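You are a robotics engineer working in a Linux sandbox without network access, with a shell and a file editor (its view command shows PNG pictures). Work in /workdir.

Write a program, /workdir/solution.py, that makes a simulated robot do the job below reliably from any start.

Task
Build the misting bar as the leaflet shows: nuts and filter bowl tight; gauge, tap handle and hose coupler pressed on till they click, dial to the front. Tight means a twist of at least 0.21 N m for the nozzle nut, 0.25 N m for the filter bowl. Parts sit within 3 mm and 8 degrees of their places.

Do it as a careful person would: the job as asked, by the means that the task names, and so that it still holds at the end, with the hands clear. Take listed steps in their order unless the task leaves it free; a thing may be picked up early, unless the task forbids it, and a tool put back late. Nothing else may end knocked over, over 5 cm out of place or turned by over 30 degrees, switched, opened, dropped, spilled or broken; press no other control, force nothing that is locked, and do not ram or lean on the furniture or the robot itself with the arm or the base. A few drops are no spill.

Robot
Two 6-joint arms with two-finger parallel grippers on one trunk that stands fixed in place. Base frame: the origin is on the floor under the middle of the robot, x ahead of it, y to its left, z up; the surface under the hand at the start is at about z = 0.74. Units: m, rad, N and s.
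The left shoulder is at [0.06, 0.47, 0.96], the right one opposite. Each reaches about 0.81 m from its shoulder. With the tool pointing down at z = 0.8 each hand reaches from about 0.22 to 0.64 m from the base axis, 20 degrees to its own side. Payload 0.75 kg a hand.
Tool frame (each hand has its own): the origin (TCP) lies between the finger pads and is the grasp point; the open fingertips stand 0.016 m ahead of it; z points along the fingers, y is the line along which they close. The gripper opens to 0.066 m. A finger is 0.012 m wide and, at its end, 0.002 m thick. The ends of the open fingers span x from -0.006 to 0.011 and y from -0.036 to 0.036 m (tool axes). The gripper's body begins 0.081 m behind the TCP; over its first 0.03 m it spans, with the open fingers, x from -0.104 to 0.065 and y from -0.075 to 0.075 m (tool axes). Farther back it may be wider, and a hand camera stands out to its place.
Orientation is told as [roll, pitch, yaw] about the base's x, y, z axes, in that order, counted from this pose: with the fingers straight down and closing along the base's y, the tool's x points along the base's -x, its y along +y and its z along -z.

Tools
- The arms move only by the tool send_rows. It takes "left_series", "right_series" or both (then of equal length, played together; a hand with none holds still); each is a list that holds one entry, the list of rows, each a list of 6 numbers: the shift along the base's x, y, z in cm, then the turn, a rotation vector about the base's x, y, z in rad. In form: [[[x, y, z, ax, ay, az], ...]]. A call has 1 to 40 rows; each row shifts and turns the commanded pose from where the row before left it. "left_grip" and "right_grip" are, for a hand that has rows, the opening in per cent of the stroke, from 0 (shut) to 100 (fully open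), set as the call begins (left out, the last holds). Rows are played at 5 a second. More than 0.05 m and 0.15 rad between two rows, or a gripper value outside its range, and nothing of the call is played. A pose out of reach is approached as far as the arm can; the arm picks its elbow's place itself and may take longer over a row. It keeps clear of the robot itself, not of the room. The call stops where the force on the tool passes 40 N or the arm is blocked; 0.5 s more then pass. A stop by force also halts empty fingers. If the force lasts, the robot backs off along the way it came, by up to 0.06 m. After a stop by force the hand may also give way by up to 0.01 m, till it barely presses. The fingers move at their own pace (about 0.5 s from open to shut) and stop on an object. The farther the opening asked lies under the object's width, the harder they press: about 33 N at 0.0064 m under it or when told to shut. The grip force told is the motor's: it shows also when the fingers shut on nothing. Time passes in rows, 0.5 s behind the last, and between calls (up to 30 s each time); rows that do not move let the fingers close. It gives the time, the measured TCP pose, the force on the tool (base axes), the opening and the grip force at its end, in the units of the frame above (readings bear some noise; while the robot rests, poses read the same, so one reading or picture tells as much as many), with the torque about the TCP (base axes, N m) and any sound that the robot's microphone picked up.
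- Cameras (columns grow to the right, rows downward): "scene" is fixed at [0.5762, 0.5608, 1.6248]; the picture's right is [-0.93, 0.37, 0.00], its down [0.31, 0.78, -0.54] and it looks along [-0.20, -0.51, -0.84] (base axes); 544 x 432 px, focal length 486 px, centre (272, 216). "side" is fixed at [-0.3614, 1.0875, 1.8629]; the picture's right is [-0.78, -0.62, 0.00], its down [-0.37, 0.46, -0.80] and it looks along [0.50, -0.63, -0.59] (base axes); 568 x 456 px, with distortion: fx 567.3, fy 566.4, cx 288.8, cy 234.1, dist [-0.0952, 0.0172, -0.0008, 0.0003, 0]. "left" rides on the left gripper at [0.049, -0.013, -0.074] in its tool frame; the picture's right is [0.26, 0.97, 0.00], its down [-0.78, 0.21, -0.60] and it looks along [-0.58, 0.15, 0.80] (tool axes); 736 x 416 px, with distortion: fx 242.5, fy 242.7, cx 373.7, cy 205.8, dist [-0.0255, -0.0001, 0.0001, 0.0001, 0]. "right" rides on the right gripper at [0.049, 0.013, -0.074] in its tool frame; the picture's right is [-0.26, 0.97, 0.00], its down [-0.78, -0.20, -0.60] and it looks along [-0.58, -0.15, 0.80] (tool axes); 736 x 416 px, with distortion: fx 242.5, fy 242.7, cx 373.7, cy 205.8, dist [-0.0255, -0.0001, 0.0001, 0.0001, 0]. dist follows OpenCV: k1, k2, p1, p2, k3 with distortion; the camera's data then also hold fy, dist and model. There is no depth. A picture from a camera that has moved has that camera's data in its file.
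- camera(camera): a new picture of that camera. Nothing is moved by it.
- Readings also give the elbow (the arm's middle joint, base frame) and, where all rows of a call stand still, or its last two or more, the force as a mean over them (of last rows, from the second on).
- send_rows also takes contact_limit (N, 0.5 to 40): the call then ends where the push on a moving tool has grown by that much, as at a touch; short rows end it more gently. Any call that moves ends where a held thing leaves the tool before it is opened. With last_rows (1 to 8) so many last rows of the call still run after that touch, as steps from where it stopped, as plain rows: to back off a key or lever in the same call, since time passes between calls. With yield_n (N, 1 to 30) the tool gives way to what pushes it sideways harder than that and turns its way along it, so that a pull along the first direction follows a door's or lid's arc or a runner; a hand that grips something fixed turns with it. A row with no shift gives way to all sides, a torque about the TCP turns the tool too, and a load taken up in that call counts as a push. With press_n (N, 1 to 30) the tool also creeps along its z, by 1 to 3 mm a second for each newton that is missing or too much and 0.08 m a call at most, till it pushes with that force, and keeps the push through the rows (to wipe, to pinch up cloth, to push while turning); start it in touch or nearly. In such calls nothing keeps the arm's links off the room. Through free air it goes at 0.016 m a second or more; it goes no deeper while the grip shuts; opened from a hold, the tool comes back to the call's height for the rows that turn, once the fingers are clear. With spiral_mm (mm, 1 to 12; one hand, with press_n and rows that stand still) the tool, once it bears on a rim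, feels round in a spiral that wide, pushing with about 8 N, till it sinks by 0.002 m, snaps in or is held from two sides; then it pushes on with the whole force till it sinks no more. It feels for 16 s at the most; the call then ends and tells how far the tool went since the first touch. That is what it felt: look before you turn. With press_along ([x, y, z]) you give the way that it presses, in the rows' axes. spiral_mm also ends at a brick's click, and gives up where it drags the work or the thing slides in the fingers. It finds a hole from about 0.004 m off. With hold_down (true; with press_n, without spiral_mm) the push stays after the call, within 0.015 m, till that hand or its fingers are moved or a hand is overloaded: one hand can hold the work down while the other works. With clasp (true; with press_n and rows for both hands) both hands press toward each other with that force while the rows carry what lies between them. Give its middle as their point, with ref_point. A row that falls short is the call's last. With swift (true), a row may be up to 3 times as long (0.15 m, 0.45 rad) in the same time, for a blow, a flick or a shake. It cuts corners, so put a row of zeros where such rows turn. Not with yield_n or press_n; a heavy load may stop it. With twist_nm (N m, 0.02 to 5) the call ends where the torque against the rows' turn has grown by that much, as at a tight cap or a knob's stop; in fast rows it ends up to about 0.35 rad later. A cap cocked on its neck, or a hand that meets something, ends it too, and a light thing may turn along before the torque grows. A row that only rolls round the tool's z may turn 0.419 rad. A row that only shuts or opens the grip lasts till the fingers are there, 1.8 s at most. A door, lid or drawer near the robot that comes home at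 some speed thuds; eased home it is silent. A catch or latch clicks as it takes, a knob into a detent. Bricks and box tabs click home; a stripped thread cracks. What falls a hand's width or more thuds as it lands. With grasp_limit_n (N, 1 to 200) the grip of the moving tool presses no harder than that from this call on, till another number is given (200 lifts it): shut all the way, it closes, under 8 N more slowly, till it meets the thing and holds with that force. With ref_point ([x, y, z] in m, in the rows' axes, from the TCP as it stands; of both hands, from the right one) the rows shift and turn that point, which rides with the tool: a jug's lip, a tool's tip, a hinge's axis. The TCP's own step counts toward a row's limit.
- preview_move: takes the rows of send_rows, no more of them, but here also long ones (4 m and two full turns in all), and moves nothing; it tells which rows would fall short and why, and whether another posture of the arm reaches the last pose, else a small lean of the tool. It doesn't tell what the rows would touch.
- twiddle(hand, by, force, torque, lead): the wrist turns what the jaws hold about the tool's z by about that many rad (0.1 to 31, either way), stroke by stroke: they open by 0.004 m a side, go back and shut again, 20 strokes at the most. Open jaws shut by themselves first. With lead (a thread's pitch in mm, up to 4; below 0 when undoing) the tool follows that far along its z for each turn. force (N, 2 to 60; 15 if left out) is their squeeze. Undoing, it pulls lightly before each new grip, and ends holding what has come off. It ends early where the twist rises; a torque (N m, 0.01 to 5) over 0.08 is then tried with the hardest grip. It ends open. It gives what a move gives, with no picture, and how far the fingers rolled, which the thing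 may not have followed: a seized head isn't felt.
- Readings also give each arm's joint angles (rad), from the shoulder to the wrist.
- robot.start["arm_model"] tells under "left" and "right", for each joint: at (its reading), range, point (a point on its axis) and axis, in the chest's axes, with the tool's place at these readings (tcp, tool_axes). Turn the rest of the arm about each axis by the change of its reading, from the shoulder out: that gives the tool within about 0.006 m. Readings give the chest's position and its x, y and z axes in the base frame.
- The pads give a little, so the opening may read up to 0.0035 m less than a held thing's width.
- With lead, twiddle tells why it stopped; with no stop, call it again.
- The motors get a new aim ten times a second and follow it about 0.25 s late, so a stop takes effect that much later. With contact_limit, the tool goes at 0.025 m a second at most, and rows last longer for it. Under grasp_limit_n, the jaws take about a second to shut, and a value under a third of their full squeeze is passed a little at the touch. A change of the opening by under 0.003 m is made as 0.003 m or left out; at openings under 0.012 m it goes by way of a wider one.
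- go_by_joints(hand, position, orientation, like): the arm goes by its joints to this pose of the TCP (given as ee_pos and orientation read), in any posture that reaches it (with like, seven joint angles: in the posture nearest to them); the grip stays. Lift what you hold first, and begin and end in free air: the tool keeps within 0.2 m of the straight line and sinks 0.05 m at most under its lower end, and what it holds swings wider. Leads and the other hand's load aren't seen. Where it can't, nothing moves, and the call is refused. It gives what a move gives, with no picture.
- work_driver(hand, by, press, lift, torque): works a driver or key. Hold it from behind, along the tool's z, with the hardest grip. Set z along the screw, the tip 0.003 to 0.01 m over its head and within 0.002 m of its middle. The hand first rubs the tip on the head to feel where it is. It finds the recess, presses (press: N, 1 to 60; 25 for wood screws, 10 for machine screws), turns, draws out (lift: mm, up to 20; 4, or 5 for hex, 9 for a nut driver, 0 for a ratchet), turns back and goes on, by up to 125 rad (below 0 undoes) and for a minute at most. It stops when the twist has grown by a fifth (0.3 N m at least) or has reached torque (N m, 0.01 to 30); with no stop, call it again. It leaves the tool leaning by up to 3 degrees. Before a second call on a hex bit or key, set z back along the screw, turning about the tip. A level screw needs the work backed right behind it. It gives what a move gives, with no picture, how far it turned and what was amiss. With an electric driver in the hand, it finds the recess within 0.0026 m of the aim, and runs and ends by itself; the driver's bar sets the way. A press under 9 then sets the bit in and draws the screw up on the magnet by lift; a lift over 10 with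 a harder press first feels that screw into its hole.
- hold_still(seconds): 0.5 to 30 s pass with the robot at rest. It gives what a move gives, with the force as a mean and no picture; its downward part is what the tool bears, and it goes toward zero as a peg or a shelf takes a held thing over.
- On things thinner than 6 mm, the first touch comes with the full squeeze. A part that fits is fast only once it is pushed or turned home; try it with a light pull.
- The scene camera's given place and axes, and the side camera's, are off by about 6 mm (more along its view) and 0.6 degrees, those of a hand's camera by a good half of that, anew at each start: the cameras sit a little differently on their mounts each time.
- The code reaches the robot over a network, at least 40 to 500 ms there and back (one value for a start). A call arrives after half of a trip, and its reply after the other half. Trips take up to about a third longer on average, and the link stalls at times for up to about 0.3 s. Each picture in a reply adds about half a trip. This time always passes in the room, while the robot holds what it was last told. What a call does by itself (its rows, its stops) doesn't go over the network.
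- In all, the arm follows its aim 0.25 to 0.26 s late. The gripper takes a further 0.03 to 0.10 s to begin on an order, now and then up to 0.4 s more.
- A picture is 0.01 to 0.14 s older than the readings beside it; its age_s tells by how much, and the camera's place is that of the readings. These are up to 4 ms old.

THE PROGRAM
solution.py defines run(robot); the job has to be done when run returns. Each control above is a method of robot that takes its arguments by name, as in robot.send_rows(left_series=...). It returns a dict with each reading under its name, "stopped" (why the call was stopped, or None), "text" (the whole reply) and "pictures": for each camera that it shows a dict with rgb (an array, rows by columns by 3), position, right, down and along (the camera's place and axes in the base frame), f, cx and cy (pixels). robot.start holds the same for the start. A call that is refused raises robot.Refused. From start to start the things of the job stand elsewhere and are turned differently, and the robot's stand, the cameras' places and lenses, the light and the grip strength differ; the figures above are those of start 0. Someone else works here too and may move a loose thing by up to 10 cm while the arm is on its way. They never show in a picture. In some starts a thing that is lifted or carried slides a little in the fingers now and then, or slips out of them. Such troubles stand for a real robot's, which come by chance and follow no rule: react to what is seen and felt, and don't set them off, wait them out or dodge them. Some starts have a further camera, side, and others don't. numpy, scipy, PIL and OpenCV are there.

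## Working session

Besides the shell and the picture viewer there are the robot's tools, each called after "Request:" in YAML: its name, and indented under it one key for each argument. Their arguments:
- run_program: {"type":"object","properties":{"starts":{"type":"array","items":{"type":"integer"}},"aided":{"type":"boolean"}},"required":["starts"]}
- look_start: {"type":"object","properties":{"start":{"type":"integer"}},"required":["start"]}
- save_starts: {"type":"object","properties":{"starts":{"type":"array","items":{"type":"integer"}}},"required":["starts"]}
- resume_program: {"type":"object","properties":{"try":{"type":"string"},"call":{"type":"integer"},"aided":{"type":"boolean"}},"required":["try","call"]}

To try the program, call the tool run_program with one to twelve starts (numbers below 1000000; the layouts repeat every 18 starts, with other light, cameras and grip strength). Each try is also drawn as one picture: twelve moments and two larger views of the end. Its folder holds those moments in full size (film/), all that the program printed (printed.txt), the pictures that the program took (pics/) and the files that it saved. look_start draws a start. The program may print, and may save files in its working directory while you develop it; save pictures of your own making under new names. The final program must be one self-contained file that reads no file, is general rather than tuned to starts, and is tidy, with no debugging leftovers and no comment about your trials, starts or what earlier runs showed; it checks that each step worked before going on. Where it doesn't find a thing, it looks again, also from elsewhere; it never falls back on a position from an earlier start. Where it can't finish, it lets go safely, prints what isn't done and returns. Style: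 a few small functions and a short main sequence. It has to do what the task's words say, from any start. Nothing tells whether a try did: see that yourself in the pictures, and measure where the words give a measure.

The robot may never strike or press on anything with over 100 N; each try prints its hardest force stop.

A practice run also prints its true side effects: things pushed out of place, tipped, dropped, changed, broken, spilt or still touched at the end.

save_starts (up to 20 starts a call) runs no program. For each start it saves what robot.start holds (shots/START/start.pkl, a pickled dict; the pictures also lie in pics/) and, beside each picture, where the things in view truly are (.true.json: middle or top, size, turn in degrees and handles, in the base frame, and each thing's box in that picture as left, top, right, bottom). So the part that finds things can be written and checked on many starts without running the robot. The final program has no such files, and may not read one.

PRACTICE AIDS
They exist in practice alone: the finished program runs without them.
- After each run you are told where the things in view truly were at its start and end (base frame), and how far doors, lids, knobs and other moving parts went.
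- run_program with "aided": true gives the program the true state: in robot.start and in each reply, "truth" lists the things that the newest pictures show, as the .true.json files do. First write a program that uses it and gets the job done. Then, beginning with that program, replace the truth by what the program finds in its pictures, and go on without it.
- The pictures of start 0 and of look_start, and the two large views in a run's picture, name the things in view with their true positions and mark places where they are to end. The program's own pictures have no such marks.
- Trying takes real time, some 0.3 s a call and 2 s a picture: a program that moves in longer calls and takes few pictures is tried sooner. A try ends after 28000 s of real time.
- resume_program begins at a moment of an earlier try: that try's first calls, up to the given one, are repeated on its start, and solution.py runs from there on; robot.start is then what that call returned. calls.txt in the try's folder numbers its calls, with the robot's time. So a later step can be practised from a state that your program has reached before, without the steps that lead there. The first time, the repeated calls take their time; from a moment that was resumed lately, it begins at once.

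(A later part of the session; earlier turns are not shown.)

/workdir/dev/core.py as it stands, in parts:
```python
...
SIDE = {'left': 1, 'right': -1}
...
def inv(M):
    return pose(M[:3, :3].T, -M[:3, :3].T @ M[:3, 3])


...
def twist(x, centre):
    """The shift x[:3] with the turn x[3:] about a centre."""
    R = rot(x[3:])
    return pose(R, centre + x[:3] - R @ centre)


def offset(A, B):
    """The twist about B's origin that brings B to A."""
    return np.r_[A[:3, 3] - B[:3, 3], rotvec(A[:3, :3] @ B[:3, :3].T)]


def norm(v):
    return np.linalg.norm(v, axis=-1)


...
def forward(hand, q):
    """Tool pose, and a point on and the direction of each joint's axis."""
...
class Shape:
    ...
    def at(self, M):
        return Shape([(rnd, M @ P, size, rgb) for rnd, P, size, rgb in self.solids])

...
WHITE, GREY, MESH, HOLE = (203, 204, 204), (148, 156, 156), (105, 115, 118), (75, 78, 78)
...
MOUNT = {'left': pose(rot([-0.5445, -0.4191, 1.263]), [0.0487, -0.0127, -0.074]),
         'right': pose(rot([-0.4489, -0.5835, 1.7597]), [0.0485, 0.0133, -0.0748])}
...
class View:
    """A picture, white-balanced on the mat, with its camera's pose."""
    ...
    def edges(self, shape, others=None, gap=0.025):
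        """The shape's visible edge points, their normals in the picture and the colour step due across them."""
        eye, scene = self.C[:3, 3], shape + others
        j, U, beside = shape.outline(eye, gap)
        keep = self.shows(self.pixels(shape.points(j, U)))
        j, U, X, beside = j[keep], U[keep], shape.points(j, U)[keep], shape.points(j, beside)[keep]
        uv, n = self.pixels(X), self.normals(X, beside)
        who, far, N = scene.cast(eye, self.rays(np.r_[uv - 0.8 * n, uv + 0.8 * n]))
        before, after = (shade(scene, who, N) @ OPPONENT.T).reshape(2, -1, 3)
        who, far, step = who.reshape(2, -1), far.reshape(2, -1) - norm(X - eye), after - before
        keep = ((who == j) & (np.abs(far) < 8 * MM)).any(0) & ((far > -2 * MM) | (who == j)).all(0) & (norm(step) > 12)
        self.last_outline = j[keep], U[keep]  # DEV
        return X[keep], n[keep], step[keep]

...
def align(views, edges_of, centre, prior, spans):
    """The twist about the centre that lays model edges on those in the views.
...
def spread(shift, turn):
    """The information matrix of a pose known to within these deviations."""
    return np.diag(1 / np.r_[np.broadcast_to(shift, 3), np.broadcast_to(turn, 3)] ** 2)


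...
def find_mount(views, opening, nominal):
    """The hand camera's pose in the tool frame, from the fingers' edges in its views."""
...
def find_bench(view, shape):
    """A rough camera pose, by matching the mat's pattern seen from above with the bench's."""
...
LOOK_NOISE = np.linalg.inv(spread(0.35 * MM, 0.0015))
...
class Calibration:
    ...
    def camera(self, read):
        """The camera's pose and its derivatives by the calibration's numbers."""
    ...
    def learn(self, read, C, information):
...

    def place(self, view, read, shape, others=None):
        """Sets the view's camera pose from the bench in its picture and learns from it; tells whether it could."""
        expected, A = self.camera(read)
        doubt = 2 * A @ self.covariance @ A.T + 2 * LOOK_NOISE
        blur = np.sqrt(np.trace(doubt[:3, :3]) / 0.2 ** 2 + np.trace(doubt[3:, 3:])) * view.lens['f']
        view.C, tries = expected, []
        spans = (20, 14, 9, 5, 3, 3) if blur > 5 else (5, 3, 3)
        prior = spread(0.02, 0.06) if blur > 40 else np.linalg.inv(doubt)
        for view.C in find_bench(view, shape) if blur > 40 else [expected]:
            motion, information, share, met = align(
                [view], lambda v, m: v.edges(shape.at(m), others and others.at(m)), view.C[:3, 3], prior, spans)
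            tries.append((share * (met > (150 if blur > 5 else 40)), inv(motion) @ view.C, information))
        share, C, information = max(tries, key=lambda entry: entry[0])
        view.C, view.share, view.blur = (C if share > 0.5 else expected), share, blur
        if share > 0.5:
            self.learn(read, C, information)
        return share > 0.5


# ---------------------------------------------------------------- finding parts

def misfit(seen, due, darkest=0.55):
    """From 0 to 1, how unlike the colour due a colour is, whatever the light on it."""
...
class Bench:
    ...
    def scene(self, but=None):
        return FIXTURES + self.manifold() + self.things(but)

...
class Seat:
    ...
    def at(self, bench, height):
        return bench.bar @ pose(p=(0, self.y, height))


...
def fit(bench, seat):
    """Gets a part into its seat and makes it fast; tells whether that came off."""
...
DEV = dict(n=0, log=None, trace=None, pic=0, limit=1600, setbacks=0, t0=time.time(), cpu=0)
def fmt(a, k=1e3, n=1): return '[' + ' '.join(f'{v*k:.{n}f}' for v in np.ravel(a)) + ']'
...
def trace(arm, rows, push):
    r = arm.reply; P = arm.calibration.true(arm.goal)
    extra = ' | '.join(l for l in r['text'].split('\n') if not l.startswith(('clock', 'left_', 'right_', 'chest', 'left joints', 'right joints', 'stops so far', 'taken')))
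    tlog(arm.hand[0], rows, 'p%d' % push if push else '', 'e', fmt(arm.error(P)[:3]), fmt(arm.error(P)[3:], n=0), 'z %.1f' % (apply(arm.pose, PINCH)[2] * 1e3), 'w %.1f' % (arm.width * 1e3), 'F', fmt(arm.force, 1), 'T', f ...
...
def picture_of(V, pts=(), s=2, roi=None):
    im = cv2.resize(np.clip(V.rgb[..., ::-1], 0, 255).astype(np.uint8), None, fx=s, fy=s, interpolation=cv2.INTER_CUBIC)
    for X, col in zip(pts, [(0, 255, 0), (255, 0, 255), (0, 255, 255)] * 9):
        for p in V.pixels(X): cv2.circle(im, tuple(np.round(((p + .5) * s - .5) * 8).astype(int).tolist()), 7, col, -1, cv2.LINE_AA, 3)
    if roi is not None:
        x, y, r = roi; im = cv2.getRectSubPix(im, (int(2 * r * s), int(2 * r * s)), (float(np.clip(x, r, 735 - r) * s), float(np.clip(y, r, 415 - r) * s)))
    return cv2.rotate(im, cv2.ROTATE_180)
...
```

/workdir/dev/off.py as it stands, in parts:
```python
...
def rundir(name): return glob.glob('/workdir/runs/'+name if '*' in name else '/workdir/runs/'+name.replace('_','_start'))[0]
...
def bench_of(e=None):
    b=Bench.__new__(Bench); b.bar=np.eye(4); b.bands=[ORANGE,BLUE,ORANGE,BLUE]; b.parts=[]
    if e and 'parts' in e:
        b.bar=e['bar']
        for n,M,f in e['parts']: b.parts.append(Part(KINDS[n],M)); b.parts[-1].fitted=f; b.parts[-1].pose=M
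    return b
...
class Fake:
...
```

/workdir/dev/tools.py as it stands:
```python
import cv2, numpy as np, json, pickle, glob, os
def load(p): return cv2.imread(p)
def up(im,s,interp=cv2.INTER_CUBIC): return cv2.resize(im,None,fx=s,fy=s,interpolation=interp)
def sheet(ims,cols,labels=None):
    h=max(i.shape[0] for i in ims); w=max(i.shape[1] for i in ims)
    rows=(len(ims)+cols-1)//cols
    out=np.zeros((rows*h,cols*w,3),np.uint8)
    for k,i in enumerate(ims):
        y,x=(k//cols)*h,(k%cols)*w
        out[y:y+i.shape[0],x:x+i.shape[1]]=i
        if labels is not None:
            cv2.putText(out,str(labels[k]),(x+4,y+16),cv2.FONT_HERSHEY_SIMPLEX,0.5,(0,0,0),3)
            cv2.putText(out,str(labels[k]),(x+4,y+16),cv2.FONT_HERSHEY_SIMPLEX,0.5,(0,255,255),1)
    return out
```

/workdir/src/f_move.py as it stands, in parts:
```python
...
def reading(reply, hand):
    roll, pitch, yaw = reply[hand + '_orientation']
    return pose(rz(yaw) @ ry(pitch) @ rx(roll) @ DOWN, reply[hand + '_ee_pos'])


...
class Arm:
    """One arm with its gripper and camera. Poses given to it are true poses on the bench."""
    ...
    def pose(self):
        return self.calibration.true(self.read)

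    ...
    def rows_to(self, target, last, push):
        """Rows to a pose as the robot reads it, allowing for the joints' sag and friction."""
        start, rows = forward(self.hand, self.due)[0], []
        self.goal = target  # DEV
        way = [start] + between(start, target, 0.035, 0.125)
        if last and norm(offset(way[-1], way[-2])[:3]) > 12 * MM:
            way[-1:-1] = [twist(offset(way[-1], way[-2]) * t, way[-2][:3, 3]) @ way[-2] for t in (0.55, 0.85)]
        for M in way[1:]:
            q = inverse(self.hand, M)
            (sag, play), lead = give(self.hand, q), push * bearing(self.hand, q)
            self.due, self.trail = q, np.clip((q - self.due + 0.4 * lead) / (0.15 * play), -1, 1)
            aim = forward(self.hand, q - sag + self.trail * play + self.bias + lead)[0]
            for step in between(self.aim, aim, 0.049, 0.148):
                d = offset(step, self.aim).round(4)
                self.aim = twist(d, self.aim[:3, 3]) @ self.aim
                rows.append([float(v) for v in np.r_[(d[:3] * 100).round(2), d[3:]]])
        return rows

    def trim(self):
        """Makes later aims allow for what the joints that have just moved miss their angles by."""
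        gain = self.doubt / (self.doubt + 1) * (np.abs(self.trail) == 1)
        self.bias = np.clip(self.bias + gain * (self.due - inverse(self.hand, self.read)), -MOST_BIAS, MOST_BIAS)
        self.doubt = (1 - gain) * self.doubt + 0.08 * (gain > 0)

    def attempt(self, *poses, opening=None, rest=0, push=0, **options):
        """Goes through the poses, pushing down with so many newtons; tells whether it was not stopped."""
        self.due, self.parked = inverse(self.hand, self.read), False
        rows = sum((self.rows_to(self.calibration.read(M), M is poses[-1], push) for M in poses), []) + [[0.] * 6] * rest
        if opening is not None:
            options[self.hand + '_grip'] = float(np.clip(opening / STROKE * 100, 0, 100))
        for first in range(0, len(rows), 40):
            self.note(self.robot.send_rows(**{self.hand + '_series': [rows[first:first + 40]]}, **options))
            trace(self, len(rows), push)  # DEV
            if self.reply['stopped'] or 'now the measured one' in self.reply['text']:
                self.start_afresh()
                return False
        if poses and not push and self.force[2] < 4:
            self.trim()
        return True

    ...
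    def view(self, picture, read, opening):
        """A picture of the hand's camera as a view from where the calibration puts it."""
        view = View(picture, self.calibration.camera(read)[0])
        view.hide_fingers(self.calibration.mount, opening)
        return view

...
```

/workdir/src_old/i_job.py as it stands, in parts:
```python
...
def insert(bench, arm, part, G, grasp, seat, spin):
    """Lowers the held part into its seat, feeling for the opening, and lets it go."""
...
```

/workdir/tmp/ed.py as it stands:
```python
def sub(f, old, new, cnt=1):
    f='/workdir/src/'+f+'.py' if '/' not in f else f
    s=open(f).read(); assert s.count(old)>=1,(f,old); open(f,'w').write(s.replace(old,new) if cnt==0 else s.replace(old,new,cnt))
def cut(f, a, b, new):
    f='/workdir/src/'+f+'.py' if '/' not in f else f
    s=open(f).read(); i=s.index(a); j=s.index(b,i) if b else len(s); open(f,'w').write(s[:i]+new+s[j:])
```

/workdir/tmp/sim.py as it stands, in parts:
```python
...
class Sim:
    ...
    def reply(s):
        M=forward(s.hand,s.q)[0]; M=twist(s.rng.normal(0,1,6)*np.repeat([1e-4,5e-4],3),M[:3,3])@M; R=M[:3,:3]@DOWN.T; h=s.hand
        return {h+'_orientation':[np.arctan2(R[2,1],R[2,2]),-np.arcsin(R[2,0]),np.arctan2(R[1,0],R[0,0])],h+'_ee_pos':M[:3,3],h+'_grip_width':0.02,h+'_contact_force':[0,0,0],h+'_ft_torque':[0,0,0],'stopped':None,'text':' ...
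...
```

```bash
cd /workdir/tmp; python - <<'E'
from ed import *
sub('f_move',"""            self.due, self.trail = q, np.clip((q - self.due + 0.4 * lead) / (0.15 * play), -1, 1)
            aim = forward(self.hand, q - sag + self.trail * play + self.bias + lead)[0]
""","""            self.due, trail = q, np.clip((q - self.due + 0.4 * lead) / (0.15 * play), -1, 1)
            aim = forward(self.hand, q - sag + trail * play + lead)[0]
""")
cut('f_move',"    def trim(self):","    def attempt(",'''    def trim(self):
        """Makes later aims allow for what the hand has just missed its pose by."""
        self.doubt = 3 if 'out of reach' in self.reply['text'] else self.doubt + 0.08
        gain = self.doubt / (self.doubt + 1)
        self.doubt *= 1 - gain
        self.aim = twist(gain * offset(self.read, forward(self.hand, self.due)[0]), self.aim[:3, 3]) @ self.aim

''')
E
grep -h "out of reach" /workdir/runs/027_start*/trace.txt | cut -c1-260 | head -20;  grep -hc "out of reach" /workdir/runs/027_start*/trace.txt
```

```text
329 l 2  e [-0.6 -1.5 0.3] [5 -0 -56] z 62.5 w 46.1 F [-0.7 0.4 -0.4] T [-0.04 -0.09 -0.02] left hand out of reach, approached as far as the arm can: row 1 (row 1: the arm can't take that pose from this posture; short by 0.0 m and 0.052 rad)
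510 l 2  e [-0.8 0.2 -0.3] [2 4 -45] z 63.1 w 46.1 F [2.6 -2.2 1.0] T [0.05 0.03 0.01] left hand out of reach, approached as far as the arm can: row 1 (row 1: the arm can't take that pose from this posture; short by 0.0 m and 0.052 rad)
582 l 2  e [1.1 -1.6 2.6] [10 -9 -52] z 60.2 w 46.1 F [-0.3 0.1 0.3] T [0.03 0.03 0.03] left hand out of reach, approached as far as the arm can: row 1 (row 1: the arm can't take that pose from this posture; short by 0.0 m and 0.052 rad)
0
0
0
2
1
0
```

```bash
cd /workdir; grep -h survey runs/02[4-7]_start*/notes.txt; sed -n 1,60p tmp/tr.py
```

```text
11 survey right [np.float64(0.75), np.float64(0.7), np.float64(0.71)] [ 0.   0.3 -0.3  2.8 -0.9 -6.7]
22 survey left [np.float64(0.76), np.float64(0.79), np.float64(0.75), np.float64(0.69), np.float64(0.74)] [ 0.1  0.2 -0.7 -2.6 -2.1 -2. ]
11 survey right [np.float64(0.75), np.float64(0.75), np.float64(0.75), np.float64(0.66), np.float64(0.8)] [ 0.1 -0.1 -0.   0.1 -1.4  2.2]
22 survey left [np.float64(0.81), np.float64(0.78), np.float64(0.77), np.float64(0.75), np.float64(0.78)] [ 0.1 -0.2  0.2 -5.2 -0.7 -1. ]
11 survey right [np.float64(0.88), np.float64(0.73), np.float64(0.61), np.float64(0.62), np.float64(0.79)] [-0.  -0.4  0.  -1.7 -0.8 -3.6]
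22 survey left [np.float64(0.87), np.float64(0.78), np.float64(0.83), np.float64(0.78), np.float64(0.81)] [ 0.1 -0.1 -0.2 -1.   0.1 -0.9]
11 survey right [np.float64(0.8), np.float64(0.76), np.float64(0.71), np.float64(0.64), np.float64(0.77)] [ 0.  -0.4 -0.2 -2.  -3.5 -1. ]
22 survey left [np.float64(0.8), np.float64(0.73), np.float64(0.78), np.float64(0.76), np.float64(0.78)] [-0.   0.3 -0.8 -0.1 -1.6 -2.8]
11 survey right [np.float64(0.76), np.float64(0.75), np.float64(0.61), np.float64(0.58), np.float64(0.73)] [ 0.1 -0.1  0.   2.3  0.1 -0.9]
22 survey left [np.float64(0.82), np.float64(0.77), np.float64(0.7), np.float64(0.7), np.float64(0.76)] [-0.   0.  -0.1 -2.4 -2.5  4.7]
11 survey right [np.float64(0.75), np.float64(0.69), np.float64(0.7)] [ 0.   0.4 -0.5  2.7 -0.6 -6.8]
22 survey left [np.float64(0.77), np.float64(0.79), np.float64(0.76), np.float64(0.69), np.float64(0.74)] [ 0.1  0.3 -0.8 -2.5 -2.1 -2. ]
11 survey right [np.float64(0.73), np.float64(0.76), np.float64(0.65), np.float64(0.63), np.float64(0.77)] [ 0.2 -0.3  0.2 -2.6  0.1  2.3]
22 survey left [np.float64(0.83), np.float64(0.77), np.float64(0.8), np.float64(0.77), np.float64(0.81)] [ 0.   0.  -0.2 -1.5  2.6 -0.5]
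11 survey right [np.float64(0.75), np.float64(0.77), np.float64(0.73), np.float64(0.68), np.float64(0.78)] [ 0.1 -0.1 -0.   0.1 -1.4  2.2]
22 survey left [np.float64(0.8), np.float64(0.78), np.float64(0.78), np.float64(0.75), np.float64(0.79)] [ 0.1 -0.1 -0.  -5.2 -0.6 -0.9]
11 survey right [np.float64(0.9), np.float64(0.74), np.float64(0.63), np.float64(0.62), np.float64(0.79)] [-0.  -0.4 -0.1 -1.7 -0.7 -3.6]
22 survey left [np.float64(0.87), np.float64(0.77), np.float64(0.83), np.float64(0.77), np.float64(0.81)] [ 0.1  0.  -0.4 -0.9  0.2 -0.9]
11 survey right [np.float64(0.74), np.float64(0.73), np.float64(0.67), np.float64(0.65), np.float64(0.79)] [-0.1 -0.4  0.2 -0.9 -1.6  4.1]
22 survey left [np.float64(0.79), np.float64(0.81), np.float64(0.77), np.float64(0.72), np.float64(0.76)] [-0.1 -0.5  0.5 -2.2 -0.3  1.4]
11 survey right [np.float64(0.55), np.float64(0.53)] [ 0.2 -0.3  0.3 -2.5 -0.   2.2]
22 survey left [np.float64(0.64), np.float64(0.51), np.float64(0.51), np.float64(0.66), np.float64(0.54)] [ 0.  -0.3  0.1 -1.5  2.5 -0.5]
11 survey right [np.float64(0.59), np.float64(0.52)] [-0.  -0.2  0.  -1.8 -1.  -3.5]
22 survey left [np.float64(0.67), np.float64(0.71), np.float64(0.61), np.float64(0.65), np.float64(0.58)] [ 0.1  0.  -0.5 -1.   0.3 -0.9]
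11 survey right [np.float64(0.53), np.float64(0.52)] [ 0.  -0.2  0.1 -2.4 -0.8  4.1]
22 survey left [np.float64(0.64), np.float64(0.55), np.float64(0.52), np.float64(0.61), np.float64(0.52)] [ 0.  -0.3  0.3 -1.5 -1.3  0.6]
11 survey right [np.float64(0.53)] [-0.1 -0.1 -0.   1.2  0.5  0.1]
22 survey left [np.float64(0.66), np.float64(0.54), np.float64(0.6), np.float64(0.52)] [-0.1  0.2 -0.6  0.3 -0.4  0.9]
11 survey right [np.float64(0.59), np.float64(0.54)] [ 0.1 -0.3  0.3 -1.4 -0.5 -2.6]
22 survey left [np.float64(0.66), np.float64(0.61), np.float64(0.58), np.float64(0.65), np.float64(0.56)] [ 0.   0.4 -0.4  2.6 -0.2  0.7]
11 survey right [np.float64(0.52)] [-0.2 -0.1 -0.1 -1.3 -1.3  1.3]
22 survey left [np.float64(0.65), np.float64(0.59), np.float64(0.63), np.float64(0.53)] [-0.1 -0.4 -0.  -2.1  0.2  1.2]
import sys; sys.path.insert(0,'/workdir/dev')
from off import *
core.log=print
ims=[];names=[]
for t in sys.argv[1].split(','):
    name,n=t.split(':'); e=[e for e in entries(name) if e['n']==int(n)][0]
    V=view_of(e); b=bench_of(e); tool=V.C@inv(e['mount']); t0=time.time()
    centre=apply(b.bar,[0,np.clip(tool[1,3],-.2,.2),.03])
    r=b.track(V,centre); s=b.seen
    print(t,r,s,b.seen,fmt(b.bar[:2,3]),fmt(rotvec(b.bar[:3,:3])[2]),'%.1f s'%(time.time()-t0))
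    ims.append(picture_of(V,[V.edges(b.manifold(),FIXTURES+b.things())[0]],1)); names.append(t)
cv2.imwrite('/workdir/tmp/a.png',sheet(ims,2,names))
```

```bash
cd /workdir/tmp; python - <<'E'
from ed import *
sub('c_vision',"""        self.last_outline = j[keep], U[keep]  # DEV
""","""        keep &= (who >= 0).all(0) | (shape.radius[j] < 0.1)
""")
E
cd ..; ls runs/027_start8 | head -30; ls runs/027_start8/pics | head; head -c 1500 runs/027_start8/calls.txt; cat runs/027_start8/pics/$(ls runs/027_start8/pics | grep json | head -1); grep -rn last_outline dev tmp/*.py | head -3; du -sh runs; df -h /workdir | tail -1
```

```text
calls.txt
film
film.png
notes.txt
p0003.png
p0005.png
p0007.png
p0009.png
p0011.png
p0014.png
p0016.png
p0018.png
p0020.png
p0022.png
p0024.png
p0026.png
p0033.png
p0047.png
p0049.png
p0051.png
p0059.png
p0074.png
p0076.png
p0080.png
p0087.png
p0102.png
p0104.png
p0106.png
p0108.png
p0110.png
000_left.json
000_left.png
000_right.json
000_right.png
000_scene.json
000_scene.png
000_side.json
000_side.png
004_right.json
004_right.png
1 3.3 s send_rows
2 6.7 s send_rows
3 7.1 s camera
4 12.1 s send_rows
5 12.5 s camera
6 17.8 s send_rows
7 18.1 s camera
8 22.5 s send_rows
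9 22.9 s camera
10 32.2 s send_rows
11 32.6 s camera
12 42.9 s send_rows
13 47.9 s send_rows
14 48.3 s camera
15 54.1 s send_rows
16 54.6 s camera
17 59.1 s send_rows
18 59.5 s camera
19 63.0 s send_rows
20 63.4 s camera
21 71.6 s send_rows
22 72.0 s camera
23 107.9 s send_rows
24 108.4 s camera
25 110.2 s send_rows
26 110.6 s camera
27 112.4 s send_rows
28 113.7 s send_rows
29 115.2 s send_rows
30 116.9 s send_rows
31 121.5 s send_rows
32 122.6 s send_rows
33 123.0 s camera
34 124.6 s send_rows
35 125.7 s send_rows
36 126.8 s send_rows
37 128.0 s send_rows
38 129.4 s send_rows
39 130.9 s send_rows
40 132.4 s send_rows
41 134.0 s send_rows
42 135.5 s send_rows
43 137.0 s send_rows
44 138.5 s send_rows
45 140.0 s send_rows
46 141.7 s send_rows
47 142.1 s camera
48 164.4 s send_rows
49 164.8 s camera
50 166.6 s send_rows
51 167.0 s camera
52 168.4 s send_rows
53 169.6 s send_rows
54 171.0 s send_rows
55 172.5 s send_rows
56 174.3 s send_rows
57 179.0 s send_rows
58 180.1 s send_rows
59 180.5 s camera
60 182.0 s send_rows
61 183.2 s send_rows
62 184.4 s send_rows
63 185.5 s send_rows
64 187.1 s send_rows
65 188.5 s send_rows
66 190.0 s send_rows
67 191.6 s send_rows
68 193.2 s send_rows
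69 194.7 s send_rows
70 196.1 s send_rows
71 197.8 s send_rows
72 200.2 s send_rows
73 201.9 s send_rows
74 202.3 s camera
75 216.8 s send_rows
76 217.3 s ca{"position": [0.3001, 0.2739, 1.1582], "right": [-0.2547, 0.967, 0.0099], "down": [0.7826, 0.2001, 0.5895], "along": [0.5681, 0.1579, -0.8077], "f": 242.5, "cx": 373.7, "cy": 205.8, "fy": 242.7, "dist": [-0.0255, -0.0001, 0.0001, 0.0001, 0], "model": "radial", "age_s": 0.099}dev/core.py:498:        self.last_outline = j[keep], U[keep]  # DEV
tmp/p2.py:36:                X,nn,step=V.edges(sh,sc,0.008); j,U=V.last_outline
2.7G	runs
/dev/vda        252G  4.2G   77G   6% /grep: dev/__pycache__/core.cpython-313.pyc: binary file matches
```

```bash
cd /workdir; ls runs/027_start8/pics | wc -l;  ls runs/027_start8/pics | head -40 | tr '\n' ' '; cat runs/027_start8/pics/004_right.json; echo; sed -n 1,14p runs/027_start8/trace.txt | cut -c1-200; python - <<'E'
import pickle
s=pickle.load(open('/workdir/shots/4/start.pkl','rb'))
print(s.keys()); print({k:v for k,v in s['pictures']['right'].items() if k!='rgb'}); print(s['right_ee_pos'],s['right_orientation'])
E
```

```text
376
000_left.json 000_left.png 000_right.json 000_right.png 000_scene.json 000_scene.png 000_side.json 000_side.png 004_right.json 004_right.png 007_right.json 007_right.png 010_right.json 010_right.png 012_right.json 012_right.png 016_right.json 016_right.png 020_left.json 020_left.png 024_left.json 024_left.png 026_left.json 026_left.png 029_left.json 029_left.png 032_left.json 032_left.png 035_left.json 035_left.png 037_left.json 037_left.png 046_left.json 046_left.png 062_left.json 062_left.png 065_left.json 065_left.png 067_left.json 067_left.png {"position": [0.4095, -0.144, 1.02], "right": [-0.2416, 0.9699, -0.0299], "down": [0.8478, 0.226, 0.4798],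 "along": [0.4721, 0.0906, -0.8769], "f": 242.5, "cx": 373.7, "cy": 205.8, "fy": 242.7, "dist": [-0.0255, -0.0001, 0.0001, 0.0001, 0], "model": "radial", "age_s": 0.102}
1 l 13  e [-1.2 0.5 2.2] [3 3 -2] z 267.8 w 66.1 F [-0.6 -0.2 0.3] T [0.01 0.03 -0.02] 
2 r 12  e [1.4 -1.4 -4.3] [-9 6 -2] z 179.6 w 66.1 F [-4.3 -3.1 -0.9] T [0.06 -0.06 -0.01] 
4 r 14  e [-1.1 1.0 2.6] [1 4 -12] z 172.8 w 66.1 F [3.5 0.7 0.3] T [-0.03 0.11 0.01] 
6 r 17  e [0.9 -0.2 -0.2] [-5 -2 -5] z 171.6 w 66.1 F [-0.3 -0.2 -0.2] T [0.02 0.09 -0.03] 
8 r 12  e [-1.7 -1.8 2.6] [-4 -6 -2] z 171.7 w 66.1 F [2.4 -0.9 -0.5] T [0.01 0.03 -0.01] 
10 r 36  e [1.7 -0.4 -0.1] [2 7 -5] z 174.4 w 66.1 F [-2.0 -2.5 -0.9] T [0.07 -0.06 0.01] 
11 ## survey right [np.float64(0.52)] [-0.2 -0.1 -0.1 -1.3 -1.3  1.3]
12 r 26  e [-1.3 -0.6 3.3] [-5 2 -2] z 267.0 w 66.1 F [1.0 -0.4 -0.8] T [-0.02 -0.05 -0.03] 
13 l 20  e [-1.0 1.5 -3.3] [7 6 -1] z 179.4 w 66.1 F [-4.5 4.2 -1.5] T [-0.05 -0.10 0.00] 
15 l 18  e [0.4 -0.6 2.5] [1 -1 2] z 173.6 w 66.1 F [2.4 -0.3 1.2] T [0.01 0.15 0.02] 
17 l 17  e [0.4 -0.3 0.4] [2 -0 -1] z 171.9 w 66.1 F [-0.6 -0.6 0.0] T [-0.02 0.08 -0.01] 
19 l 12  e [-1.6 0.2 2.0] [5 -3 -2] z 173.1 w 66.1 F [1.5 -0.4 -0.9] T [-0.02 -0.09 0.01] 
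21 l 35  e [0.7 -1.1 -0.4] [-2 -1 3] z 175.5 w 66.1 F [-2.8 1.2 -0.3] T [-0.01 -0.13 -0.03] 
22 ## survey left [np.float64(0.65), np.float64(0.59), np.float64(0.63), np.float64(0.53)] [-0.1 -0.4 -0.  -2.1  0.2  1.2]
dict_keys(['stopped', 'text', 'clock', 'left_ee_pos', 'left_orientation', 'left_contact_force', 'left_ft_torque', 'left_grip_width', 'left_grip_force', 'left_joint angles', 'left_elbow', 'right_ee_pos', 'right_orientation', 'right_contact_force', 'right_ft_torque', 'right_grip_width', 'right_grip_force', 'right_joint angles', 'right_elbow', 'chest position', 'chest axes', 'pictures', 'arm_model'])
{'position': array([ 0.2295, -0.0648,  1.1413]), 'right': array([ 0.2524,  0.9676, -0.0122]), 'down': array([ 0.7795, -0.1958,  0.5949]), 'along': array([ 0.5732, -0.1597, -0.8036]), 'f': 242.5, 'cx': 373.7, 'cy': 205.8, 'fy': 242.7, 'dist': array([-0.0255, -0.0001,  0.0001,  0.0001,  0.    ]), 'model': 'radial', 'age_s': 0.125}
[0.2773, -0.0793, 1.0668] [-0.014, 0.005, 0.003]
```

```bash
cd /workdir; cat dev/build.py; cat > tmp/sv.py <<'E'
import sys; sys.path.insert(0,'/workdir/dev')
from off import *
S=pickle.load(open('/workdir/shots/4/start.pkl','rb'))
def camM(p):
    R=np.c_[p['right'],p['down'],p['along']]; U,_,Vt=np.linalg.svd(R); return pose(U@Vt,p['position'])
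NOM={h:inv(reading(S,h))@camM(S['pictures'][h]) for h in SIDE}
def shots(run,hand):
    d=rundir(run); out=[]
    for f in sorted(glob.glob(d+f'/pics/*_{hand}.json'))[1:6]:
        p=json.load(open(f)); p['rgb']=cv2.imread(f[:-4]+'png')[...,::-1]
        out.append((p,camM(p)@inv(NOM[hand]),0.066))
    return out
if __name__=='__main__':
  if len(sys.argv)<2:
    for s in range(18):
        T=pickle.load(open(f'/workdir/shots/{s}/start.pkl','rb'))
        print(s,[ (fmt(offset(inv(reading(T,h))@camM(T['pictures'][h]),NOM[h])),T['pictures'][h]['f'],T['pictures'][h]['cx']) for h in SIDE])
  for run in sys.argv[1:]:
    for hand in 'right','left':
        sh=shots(run,hand); b=bench_of(); b.bands=[WHITE]*4; arm=Arm(Fake(),hand); t0=time.time()
        arm.calibration.mount=find_mount([View(s[0],None) for s in sh],0.066,MOUNT[hand]); res=[]
        for s in sh:
            v=arm.view(*s); C0=v.C; ok=arm.calibration.place(v,s[1],b.scene()); res.append('%.2f/%.0f/%.0f'%(v.share,v.blur,norm(offset(v.C,C0)[:3])*1e3))
        print(run,hand,res,np.degrees(arm.calibration.x[:6]).round(1),fmt(offset(arm.calibration.mount,MOUNT[hand])),'%.0f s'%(time.time()-t0),flush=True)
E
python tmp/sv.py | head -20; python tmp/sv.py 027_8 027_22 027_24 027_29 027_30 027_15 025_2 024_9
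```

```text
import glob
src=''.join(open(f).read() for f in sorted(glob.glob('/workdir/src/[a-z]_*.py')))
open('/workdir/dev/core.py','w').write(src+open('/workdir/dev/tail.py').read())
0 [('[-0.2 -0.3 -0.1 0.5 -0.5 -1.8]', 242.5, 373.7), ('[1.5 -0.7 0.4 3.9 -1.2 0.1]', 242.5, 373.7)]
1 [('[-0.3 -0.1 0.0 -0.6 -0.4 -2.4]', 242.5, 373.7), ('[1.3 -1.1 0.0 2.1 -1.8 0.2]', 242.5, 373.7)]
2 [('[-0.1 -0.0 -0.4 0.8 1.7 -1.8]', 242.5, 373.7), ('[-0.5 -0.3 -0.0 3.0 0.2 0.3]', 242.5, 373.7)]
3 [('[-0.1 -0.0 -0.2 -1.2 1.6 -0.7]', 242.5, 373.7), ('[-0.9 -2.1 1.6 1.1 1.0 1.0]', 242.5, 373.7)]
4 [('[0.0 0.0 0.0 0.0 0.0 0.0]', 242.5, 373.7), ('[0.0 0.0 0.0 0.0 0.0 0.0]', 242.5, 373.7)]
5 [('[-0.2 0.1 -0.1 0.7 1.4 -0.6]', 242.5, 373.7), ('[1.5 -1.0 -0.3 3.4 -0.9 -0.7]', 242.5, 373.7)]
6 [('[-0.3 -0.2 -0.1 1.3 1.6 0.6]', 242.5, 373.7), ('[0.3 -1.8 0.2 2.6 -1.5 3.1]', 242.5, 373.7)]
7 [('[-0.0 -0.5 0.0 2.6 2.0 -1.4]', 242.5, 373.7), ('[1.4 -0.1 -0.0 4.6 -0.3 -0.0]', 242.5, 373.7)]
8 [('[-0.1 -0.1 0.0 0.2 2.3 0.6]', 242.5, 373.7), ('[1.1 -1.5 -0.1 2.7 -0.1 1.8]', 242.5, 373.7)]
9 [('[-0.2 -0.0 0.0 -0.2 2.0 0.3]', 242.5, 373.7), ('[-0.6 -0.7 -0.0 3.4 1.8 3.7]', 242.5, 373.7)]
10 [('[0.4 -0.1 0.0 -1.6 -0.8 -0.5]', 242.5, 373.7), ('[-0.4 -1.2 0.3 1.6 -1.1 2.0]', 242.5, 373.7)]
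11 [('[-0.2 -0.1 0.1 0.1 0.9 -0.3]', 242.5, 373.7), ('[1.7 -0.3 -0.1 2.3 0.5 1.1]', 242.5, 373.7)]
12 [('[-0.1 -0.5 -0.3 -0.2 1.8 -2.3]', 242.5, 373.7), ('[0.6 -1.4 0.0 3.0 2.1 -1.2]', 242.5, 373.7)]
13 [('[-0.2 -0.0 -0.0 2.3 1.0 -1.7]', 242.5, 373.7), ('[0.9 -1.7 0.0 4.8 -0.3 -0.9]', 242.5, 373.7)]
14 [('[-0.3 -0.4 -0.3 -0.2 0.9 -0.8]', 242.5, 373.7), ('[-0.2 -0.7 0.0 1.3 -0.8 1.9]', 242.5, 373.7)]
15 [('[-0.1 -0.1 -0.0 -0.2 1.7 0.2]', 242.5, 373.7), ('[0.9 -1.8 -0.0 2.4 1.3 0.9]', 242.5, 373.7)]
16 [('[0.1 -0.4 0.1 1.3 0.8 -2.0]', 242.5, 373.7), ('[-0.2 -1.4 -0.1 3.3 0.5 0.4]', 242.5, 373.7)]
17 [('[-0.2 -0.2 0.1 0.1 1.1 -0.1]', 242.5, 373.7), ('[0.3 -1.7 0.2 2.1 -0.4 0.6]', 242.5, 373.7)]
027_8 right ['0.74/231/93', '0.00/27/0', '0.00/30/0', '0.65/37/15', '0.78/4/2'] [-0.1 -0.3  0.2 -1.  -1.5  4. ] [-2.9 0.4 0.2 8.7 6.6 -5.7] 1 s
027_8 left ['0.79/231/96', '0.82/35/4', '0.78/3/0', '0.73/3/1', '0.77/2/0'] [-0.1 -0.3  0.  -2.1 -0.1  1.2] [-7.1 5.2 5.5 -1.7 3.8 3.9] 1 s
027_22 right ['0.88/231/48', '0.76/29/12', '0.61/3/2', '0.62/3/1', '0.80/2/0'] [-0.  -0.3 -0.1 -1.7 -0.7 -3.6] [2.6 0.9 -5.5 -1.6 1.2 4.7] 1 s
027_22 left ['0.84/231/50', '0.78/27/3', '0.84/3/0', '0.75/3/1', '0.80/2/0'] [ 0.1 -0.1 -0.3 -1.1  0.3 -0.9] [0.7 -0.9 0.3 -7.3 0.4 2.6] 1 s
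027_24 right ['0.73/231/8', '0.75/26/13', '0.69/3/2', '0.64/3/1', '0.78/2/0'] [ 0.  -0.2 -0.  -2.4 -0.6  4.2] [1.2 -2.5 -0.2 6.8 3.4 -3.6] 1 s
027_24 left ['0.80/231/2', '0.77/25/2', '0.83/3/0', '0.71/3/0', '0.78/2/0'] [ 0.  -0.2  0.1 -1.4 -1.2  0.6] [-1.3 1.7 0.0 -6.1 3.1 -3.1] 2 s
027_29 right ['0.75/231/51', '0.71/21/3', '0.64/3/2', '0.57/3/1', '0.74/2/0'] [-0.1  0.   0.1  1.4  0.5  0.6] [-0.1 -3.0 1.7 1.4 -3.6 -3.6] 1 s
027_29 left ['0.80/231/51', '0.79/30/2', '0.78/3/0', '0.70/3/0', '0.78/2/0'] [-0.1  0.2 -0.8  0.3 -0.3  1. ] [-2.9 2.5 3.6 -3.1 0.7 -6.9] 1 s
027_30 right ['0.75/231/50', '0.73/32/10', '0.60/3/1', '0.63/3/1', '0.74/2/1'] [ 0.1 -0.2 -0.2 -1.4 -0.1 -2.7] [-0.8 -0.2 3.6 1.8 0.6 -1.0] 1 s
027_30 left ['0.80/231/47', '0.77/20/2', '0.81/3/0', '0.73/3/0', '0.76/2/1'] [ 0.   0.2 -0.3  2.6 -0.   0.7] [-2.6 2.6 3.8 -8.2 2.4 -1.8] 1 s
027_15 right ['0.73/231/55', '0.76/29/10', '0.65/4/1', '0.63/3/1', '0.77/2/1'] [ 0.2 -0.3  0.1 -2.6  0.2  2.3] [2.4 0.8 -3.0 4.1 -0.6 2.4] 1 s
027_15 left ['0.84/231/57', '0.76/20/1', '0.82/3/1', '0.77/3/0', '0.81/2/0'] [ 0.   0.  -0.1 -1.5  2.5 -0.5] [-0.4 -0.6 1.2 -4.4 -2.5 0.6] 1 s
025_2 right ['0.76/231/54', '0.76/31/10', '0.72/4/1', '0.67/3/1', '0.78/2/0'] [ 0.1 -0.  -0.4  0.  -1.   2.1] [-3.3 -2.8 7.6 0.7 -0.7 -4.9] 1 s
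025_2 left ['0.80/231/57', '0.77/20/3', '0.78/3/1', '0.74/3/0', '0.79/2/0'] [ 0.1 -0.1 -0.1 -5.1 -0.5 -0.9] [-4.2 -1.8 -0.2 -5.3 3.8 4.6] 1 s
024_9 right ['0.80/230/12', '0.76/27/2', '0.71/3/2', '0.64/3/1', '0.77/2/1'] [ 0.  -0.2 -0.3 -2.  -3.4 -1.1] [-0.2 3.5 -4.5 -2.2 -0.1 2.1] 1 s
024_9 left ['0.80/231/9', '0.73/25/10', '0.77/3/0', '0.76/3/1', '0.77/2/1'] [-0.   0.3 -0.8 -0.1 -1.7 -2.9] [1.1 5.8 0.1 -2.9 -1.0 -2.3] 1 s
```

```bash
cd /workdir/tmp; python - <<'E'
from ed import *
cut('d_arm',"    def place(self, view",None,'''    def place(self, view, read, shape, others=None):
        """Sets the view's camera pose from the bench in its picture and learns from it; tells whether it could."""
        def fitted(start, prior, spans, least):
            view.C = start
            motion, information, share, met = align(
                [view], lambda v, m: v.edges(shape.at(m), others and others.at(m)), start[:3, 3], prior, spans)
            return share * (met > least), inv(motion) @ start, information

        expected, A = self.camera(read)
        doubt = 2 * A @ self.covariance @ A.T + 2 * LOOK_NOISE
        blur = np.sqrt(np.trace(doubt[:3, :3]) / 0.2 ** 2 + np.trace(doubt[3:, 3:])) * view.lens['f']
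        spans, least = ((20, 14, 9, 5, 3, 3), 150) if blur > 5 else ((5, 3, 3), 40)
        fits = [fitted(expected, np.linalg.inv(doubt), spans, least)]
        if blur > 10 and fits[0][0] < 0.65:
            fits += [fitted(start, spread(0.02, 0.06), spans, least) for start in find_bench(view, shape)]
        share, C, information = max(fits, key=lambda fit: fit[0])
        view.C = C if share > 0.5 else expected
        view.share, view.blur = share, blur  # DEV
        if share > 0.5:
            self.learn(read, C, information)
        return share > 0.5
''')
E
cd ..; python tmp/sv.py 027_8 027_22 027_24 027_29 027_30 027_15 025_2 024_13 025_13 025_0 | cut -c1-130
```

```text
027_8 right ['0.74/231/93', '0.00/27/0', '0.00/30/0', '0.65/37/15', '0.78/4/2'] [-0.1 -0.3  0.2 -1.  -1.5  4. ] [-2.9 0.4 0.2 8.7 
027_8 left ['0.79/231/96', '0.82/35/4', '0.78/3/0', '0.73/3/1', '0.77/2/0'] [-0.1 -0.3  0.  -2.1 -0.1  1.2] [-7.1 5.2 5.5 -1.7 3.8
027_22 right ['0.88/231/48', '0.76/29/12', '0.61/3/2', '0.62/3/1', '0.80/2/0'] [-0.  -0.3 -0.1 -1.7 -0.7 -3.6] [2.6 0.9 -5.5 -1.6 
027_22 left ['0.84/231/50', '0.78/27/3', '0.84/3/0', '0.75/3/1', '0.80/2/0'] [ 0.1 -0.1 -0.3 -1.1  0.3 -0.9] [0.7 -0.9 0.3 -7.3 0.
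027_24 right ['0.73/231/8', '0.75/26/13', '0.69/3/2', '0.64/3/1', '0.78/2/0'] [ 0.  -0.2 -0.  -2.4 -0.6  4.2] [1.2 -2.5 -0.2 6.8 3
027_24 left ['0.80/231/2', '0.77/25/2', '0.83/3/0', '0.71/3/0', '0.78/2/0'] [ 0.  -0.2  0.1 -1.4 -1.2  0.6] [-1.3 1.7 0.0 -6.1 3.1
027_29 right ['0.75/231/51', '0.71/21/3', '0.64/3/2', '0.57/3/1', '0.74/2/0'] [-0.1  0.   0.1  1.4  0.5  0.6] [-0.1 -3.0 1.7 1.4 -
027_29 left ['0.80/231/51', '0.79/30/2', '0.78/3/0', '0.70/3/0', '0.78/2/0'] [-0.1  0.2 -0.8  0.3 -0.3  1. ] [-2.9 2.5 3.6 -3.1 0.
027_30 right ['0.75/231/50', '0.73/32/10', '0.60/3/1', '0.63/3/1', '0.74/2/1'] [ 0.1 -0.2 -0.2 -1.4 -0.1 -2.7] [-0.8 -0.2 3.6 1.8 
027_30 left ['0.80/231/47', '0.77/20/2', '0.81/3/0', '0.73/3/0', '0.76/2/1'] [ 0.   0.2 -0.3  2.6 -0.   0.7] [-2.6 2.6 3.8 -8.2 2.
027_15 right ['0.73/231/55', '0.76/29/10', '0.65/4/1', '0.63/3/1', '0.77/2/1'] [ 0.2 -0.3  0.1 -2.6  0.2  2.3] [2.4 0.8 -3.0 4.1 -
027_15 left ['0.84/231/57', '0.76/20/1', '0.82/3/1', '0.77/3/0', '0.81/2/0'] [ 0.   0.  -0.1 -1.5  2.5 -0.5] [-0.4 -0.6 1.2 -4.4 -
025_2 right ['0.76/231/54', '0.76/31/10', '0.72/4/1', '0.67/3/1', '0.78/2/0'] [ 0.1 -0.  -0.4  0.  -1.   2.1] [-3.3 -2.8 7.6 0.7 -
025_2 left ['0.80/231/57', '0.77/20/3', '0.78/3/1', '0.74/3/0', '0.79/2/0'] [ 0.1 -0.1 -0.1 -5.1 -0.5 -0.9] [-4.2 -1.8 -0.2 -5.3 3
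024_13 right ['0.75/231/93', '0.76/39/26', '0.59/3/1', '0.69/3/1', '0.71/2/1'] [ 0.   0.4 -0.6  2.8 -0.7 -6.8] [-2.4 -5.0 10.4 2.8
024_13 left ['0.76/231/95', '0.79/16/5', '0.76/3/0', '0.69/3/1', '0.74/2/0'] [ 0.1  0.2 -0.7 -2.5 -2.1 -2. ] [-0.2 0.0 -0.3 -1.2 -
025_13 right ['0.76/231/93', '0.75/39/26', '0.60/3/1', '0.69/3/1', '0.71/2/1'] [ 0.   0.5 -0.5  2.8 -0.7 -6.8] [-2.4 -5.0 10.4 2.9
025_13 left ['0.76/231/95', '0.79/16/5', '0.75/3/1', '0.70/3/0', '0.74/2/0'] [ 0.1  0.2 -0.7 -2.5 -2.1 -2.1] [-0.2 -0.0 -0.3 -1.5 
025_0 right ['0.76/231/67', '0.76/31/1', '0.61/4/1', '0.59/3/1', '0.74/2/1'] [ 0.1  0.  -0.3  2.3  0.3 -1. ] [-0.1 1.4 -1.1 1.1 -0
025_0 left ['0.82/231/75', '0.77/19/10', '0.70/3/1', '0.69/3/0', '0.76/2/0'] [-0.   0.2 -0.1 -2.4 -2.5  4.8] [-2.5 -0.3 3.4 -3.4 -
```

```bash
cd /workdir; python - <<'E'
import sys; sys.path.insert(0,'tmp')
from sv import *
sh=shots('027_8','right'); b=bench_of(); arm=Arm(Fake(),'right'); ims=[]
arm.calibration.mount=find_mount([View(s[0],None) for s in sh],0.066,MOUNT['right'])
for s in sh[:4]:
    v=arm.view(*s); ok=arm.calibration.place(v,s[1],b.scene()); X=v.edges(b.scene())[0]; print(len(X),v.share)
    ims.append(picture_of(v,[X],1))
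cv2.imwrite('tmp/a.png',sheet(ims,2,list('1234')))
E
```

```text
501 0.7415506958250497
183 0.0
179 0.0
543 0.6593001841620626
```

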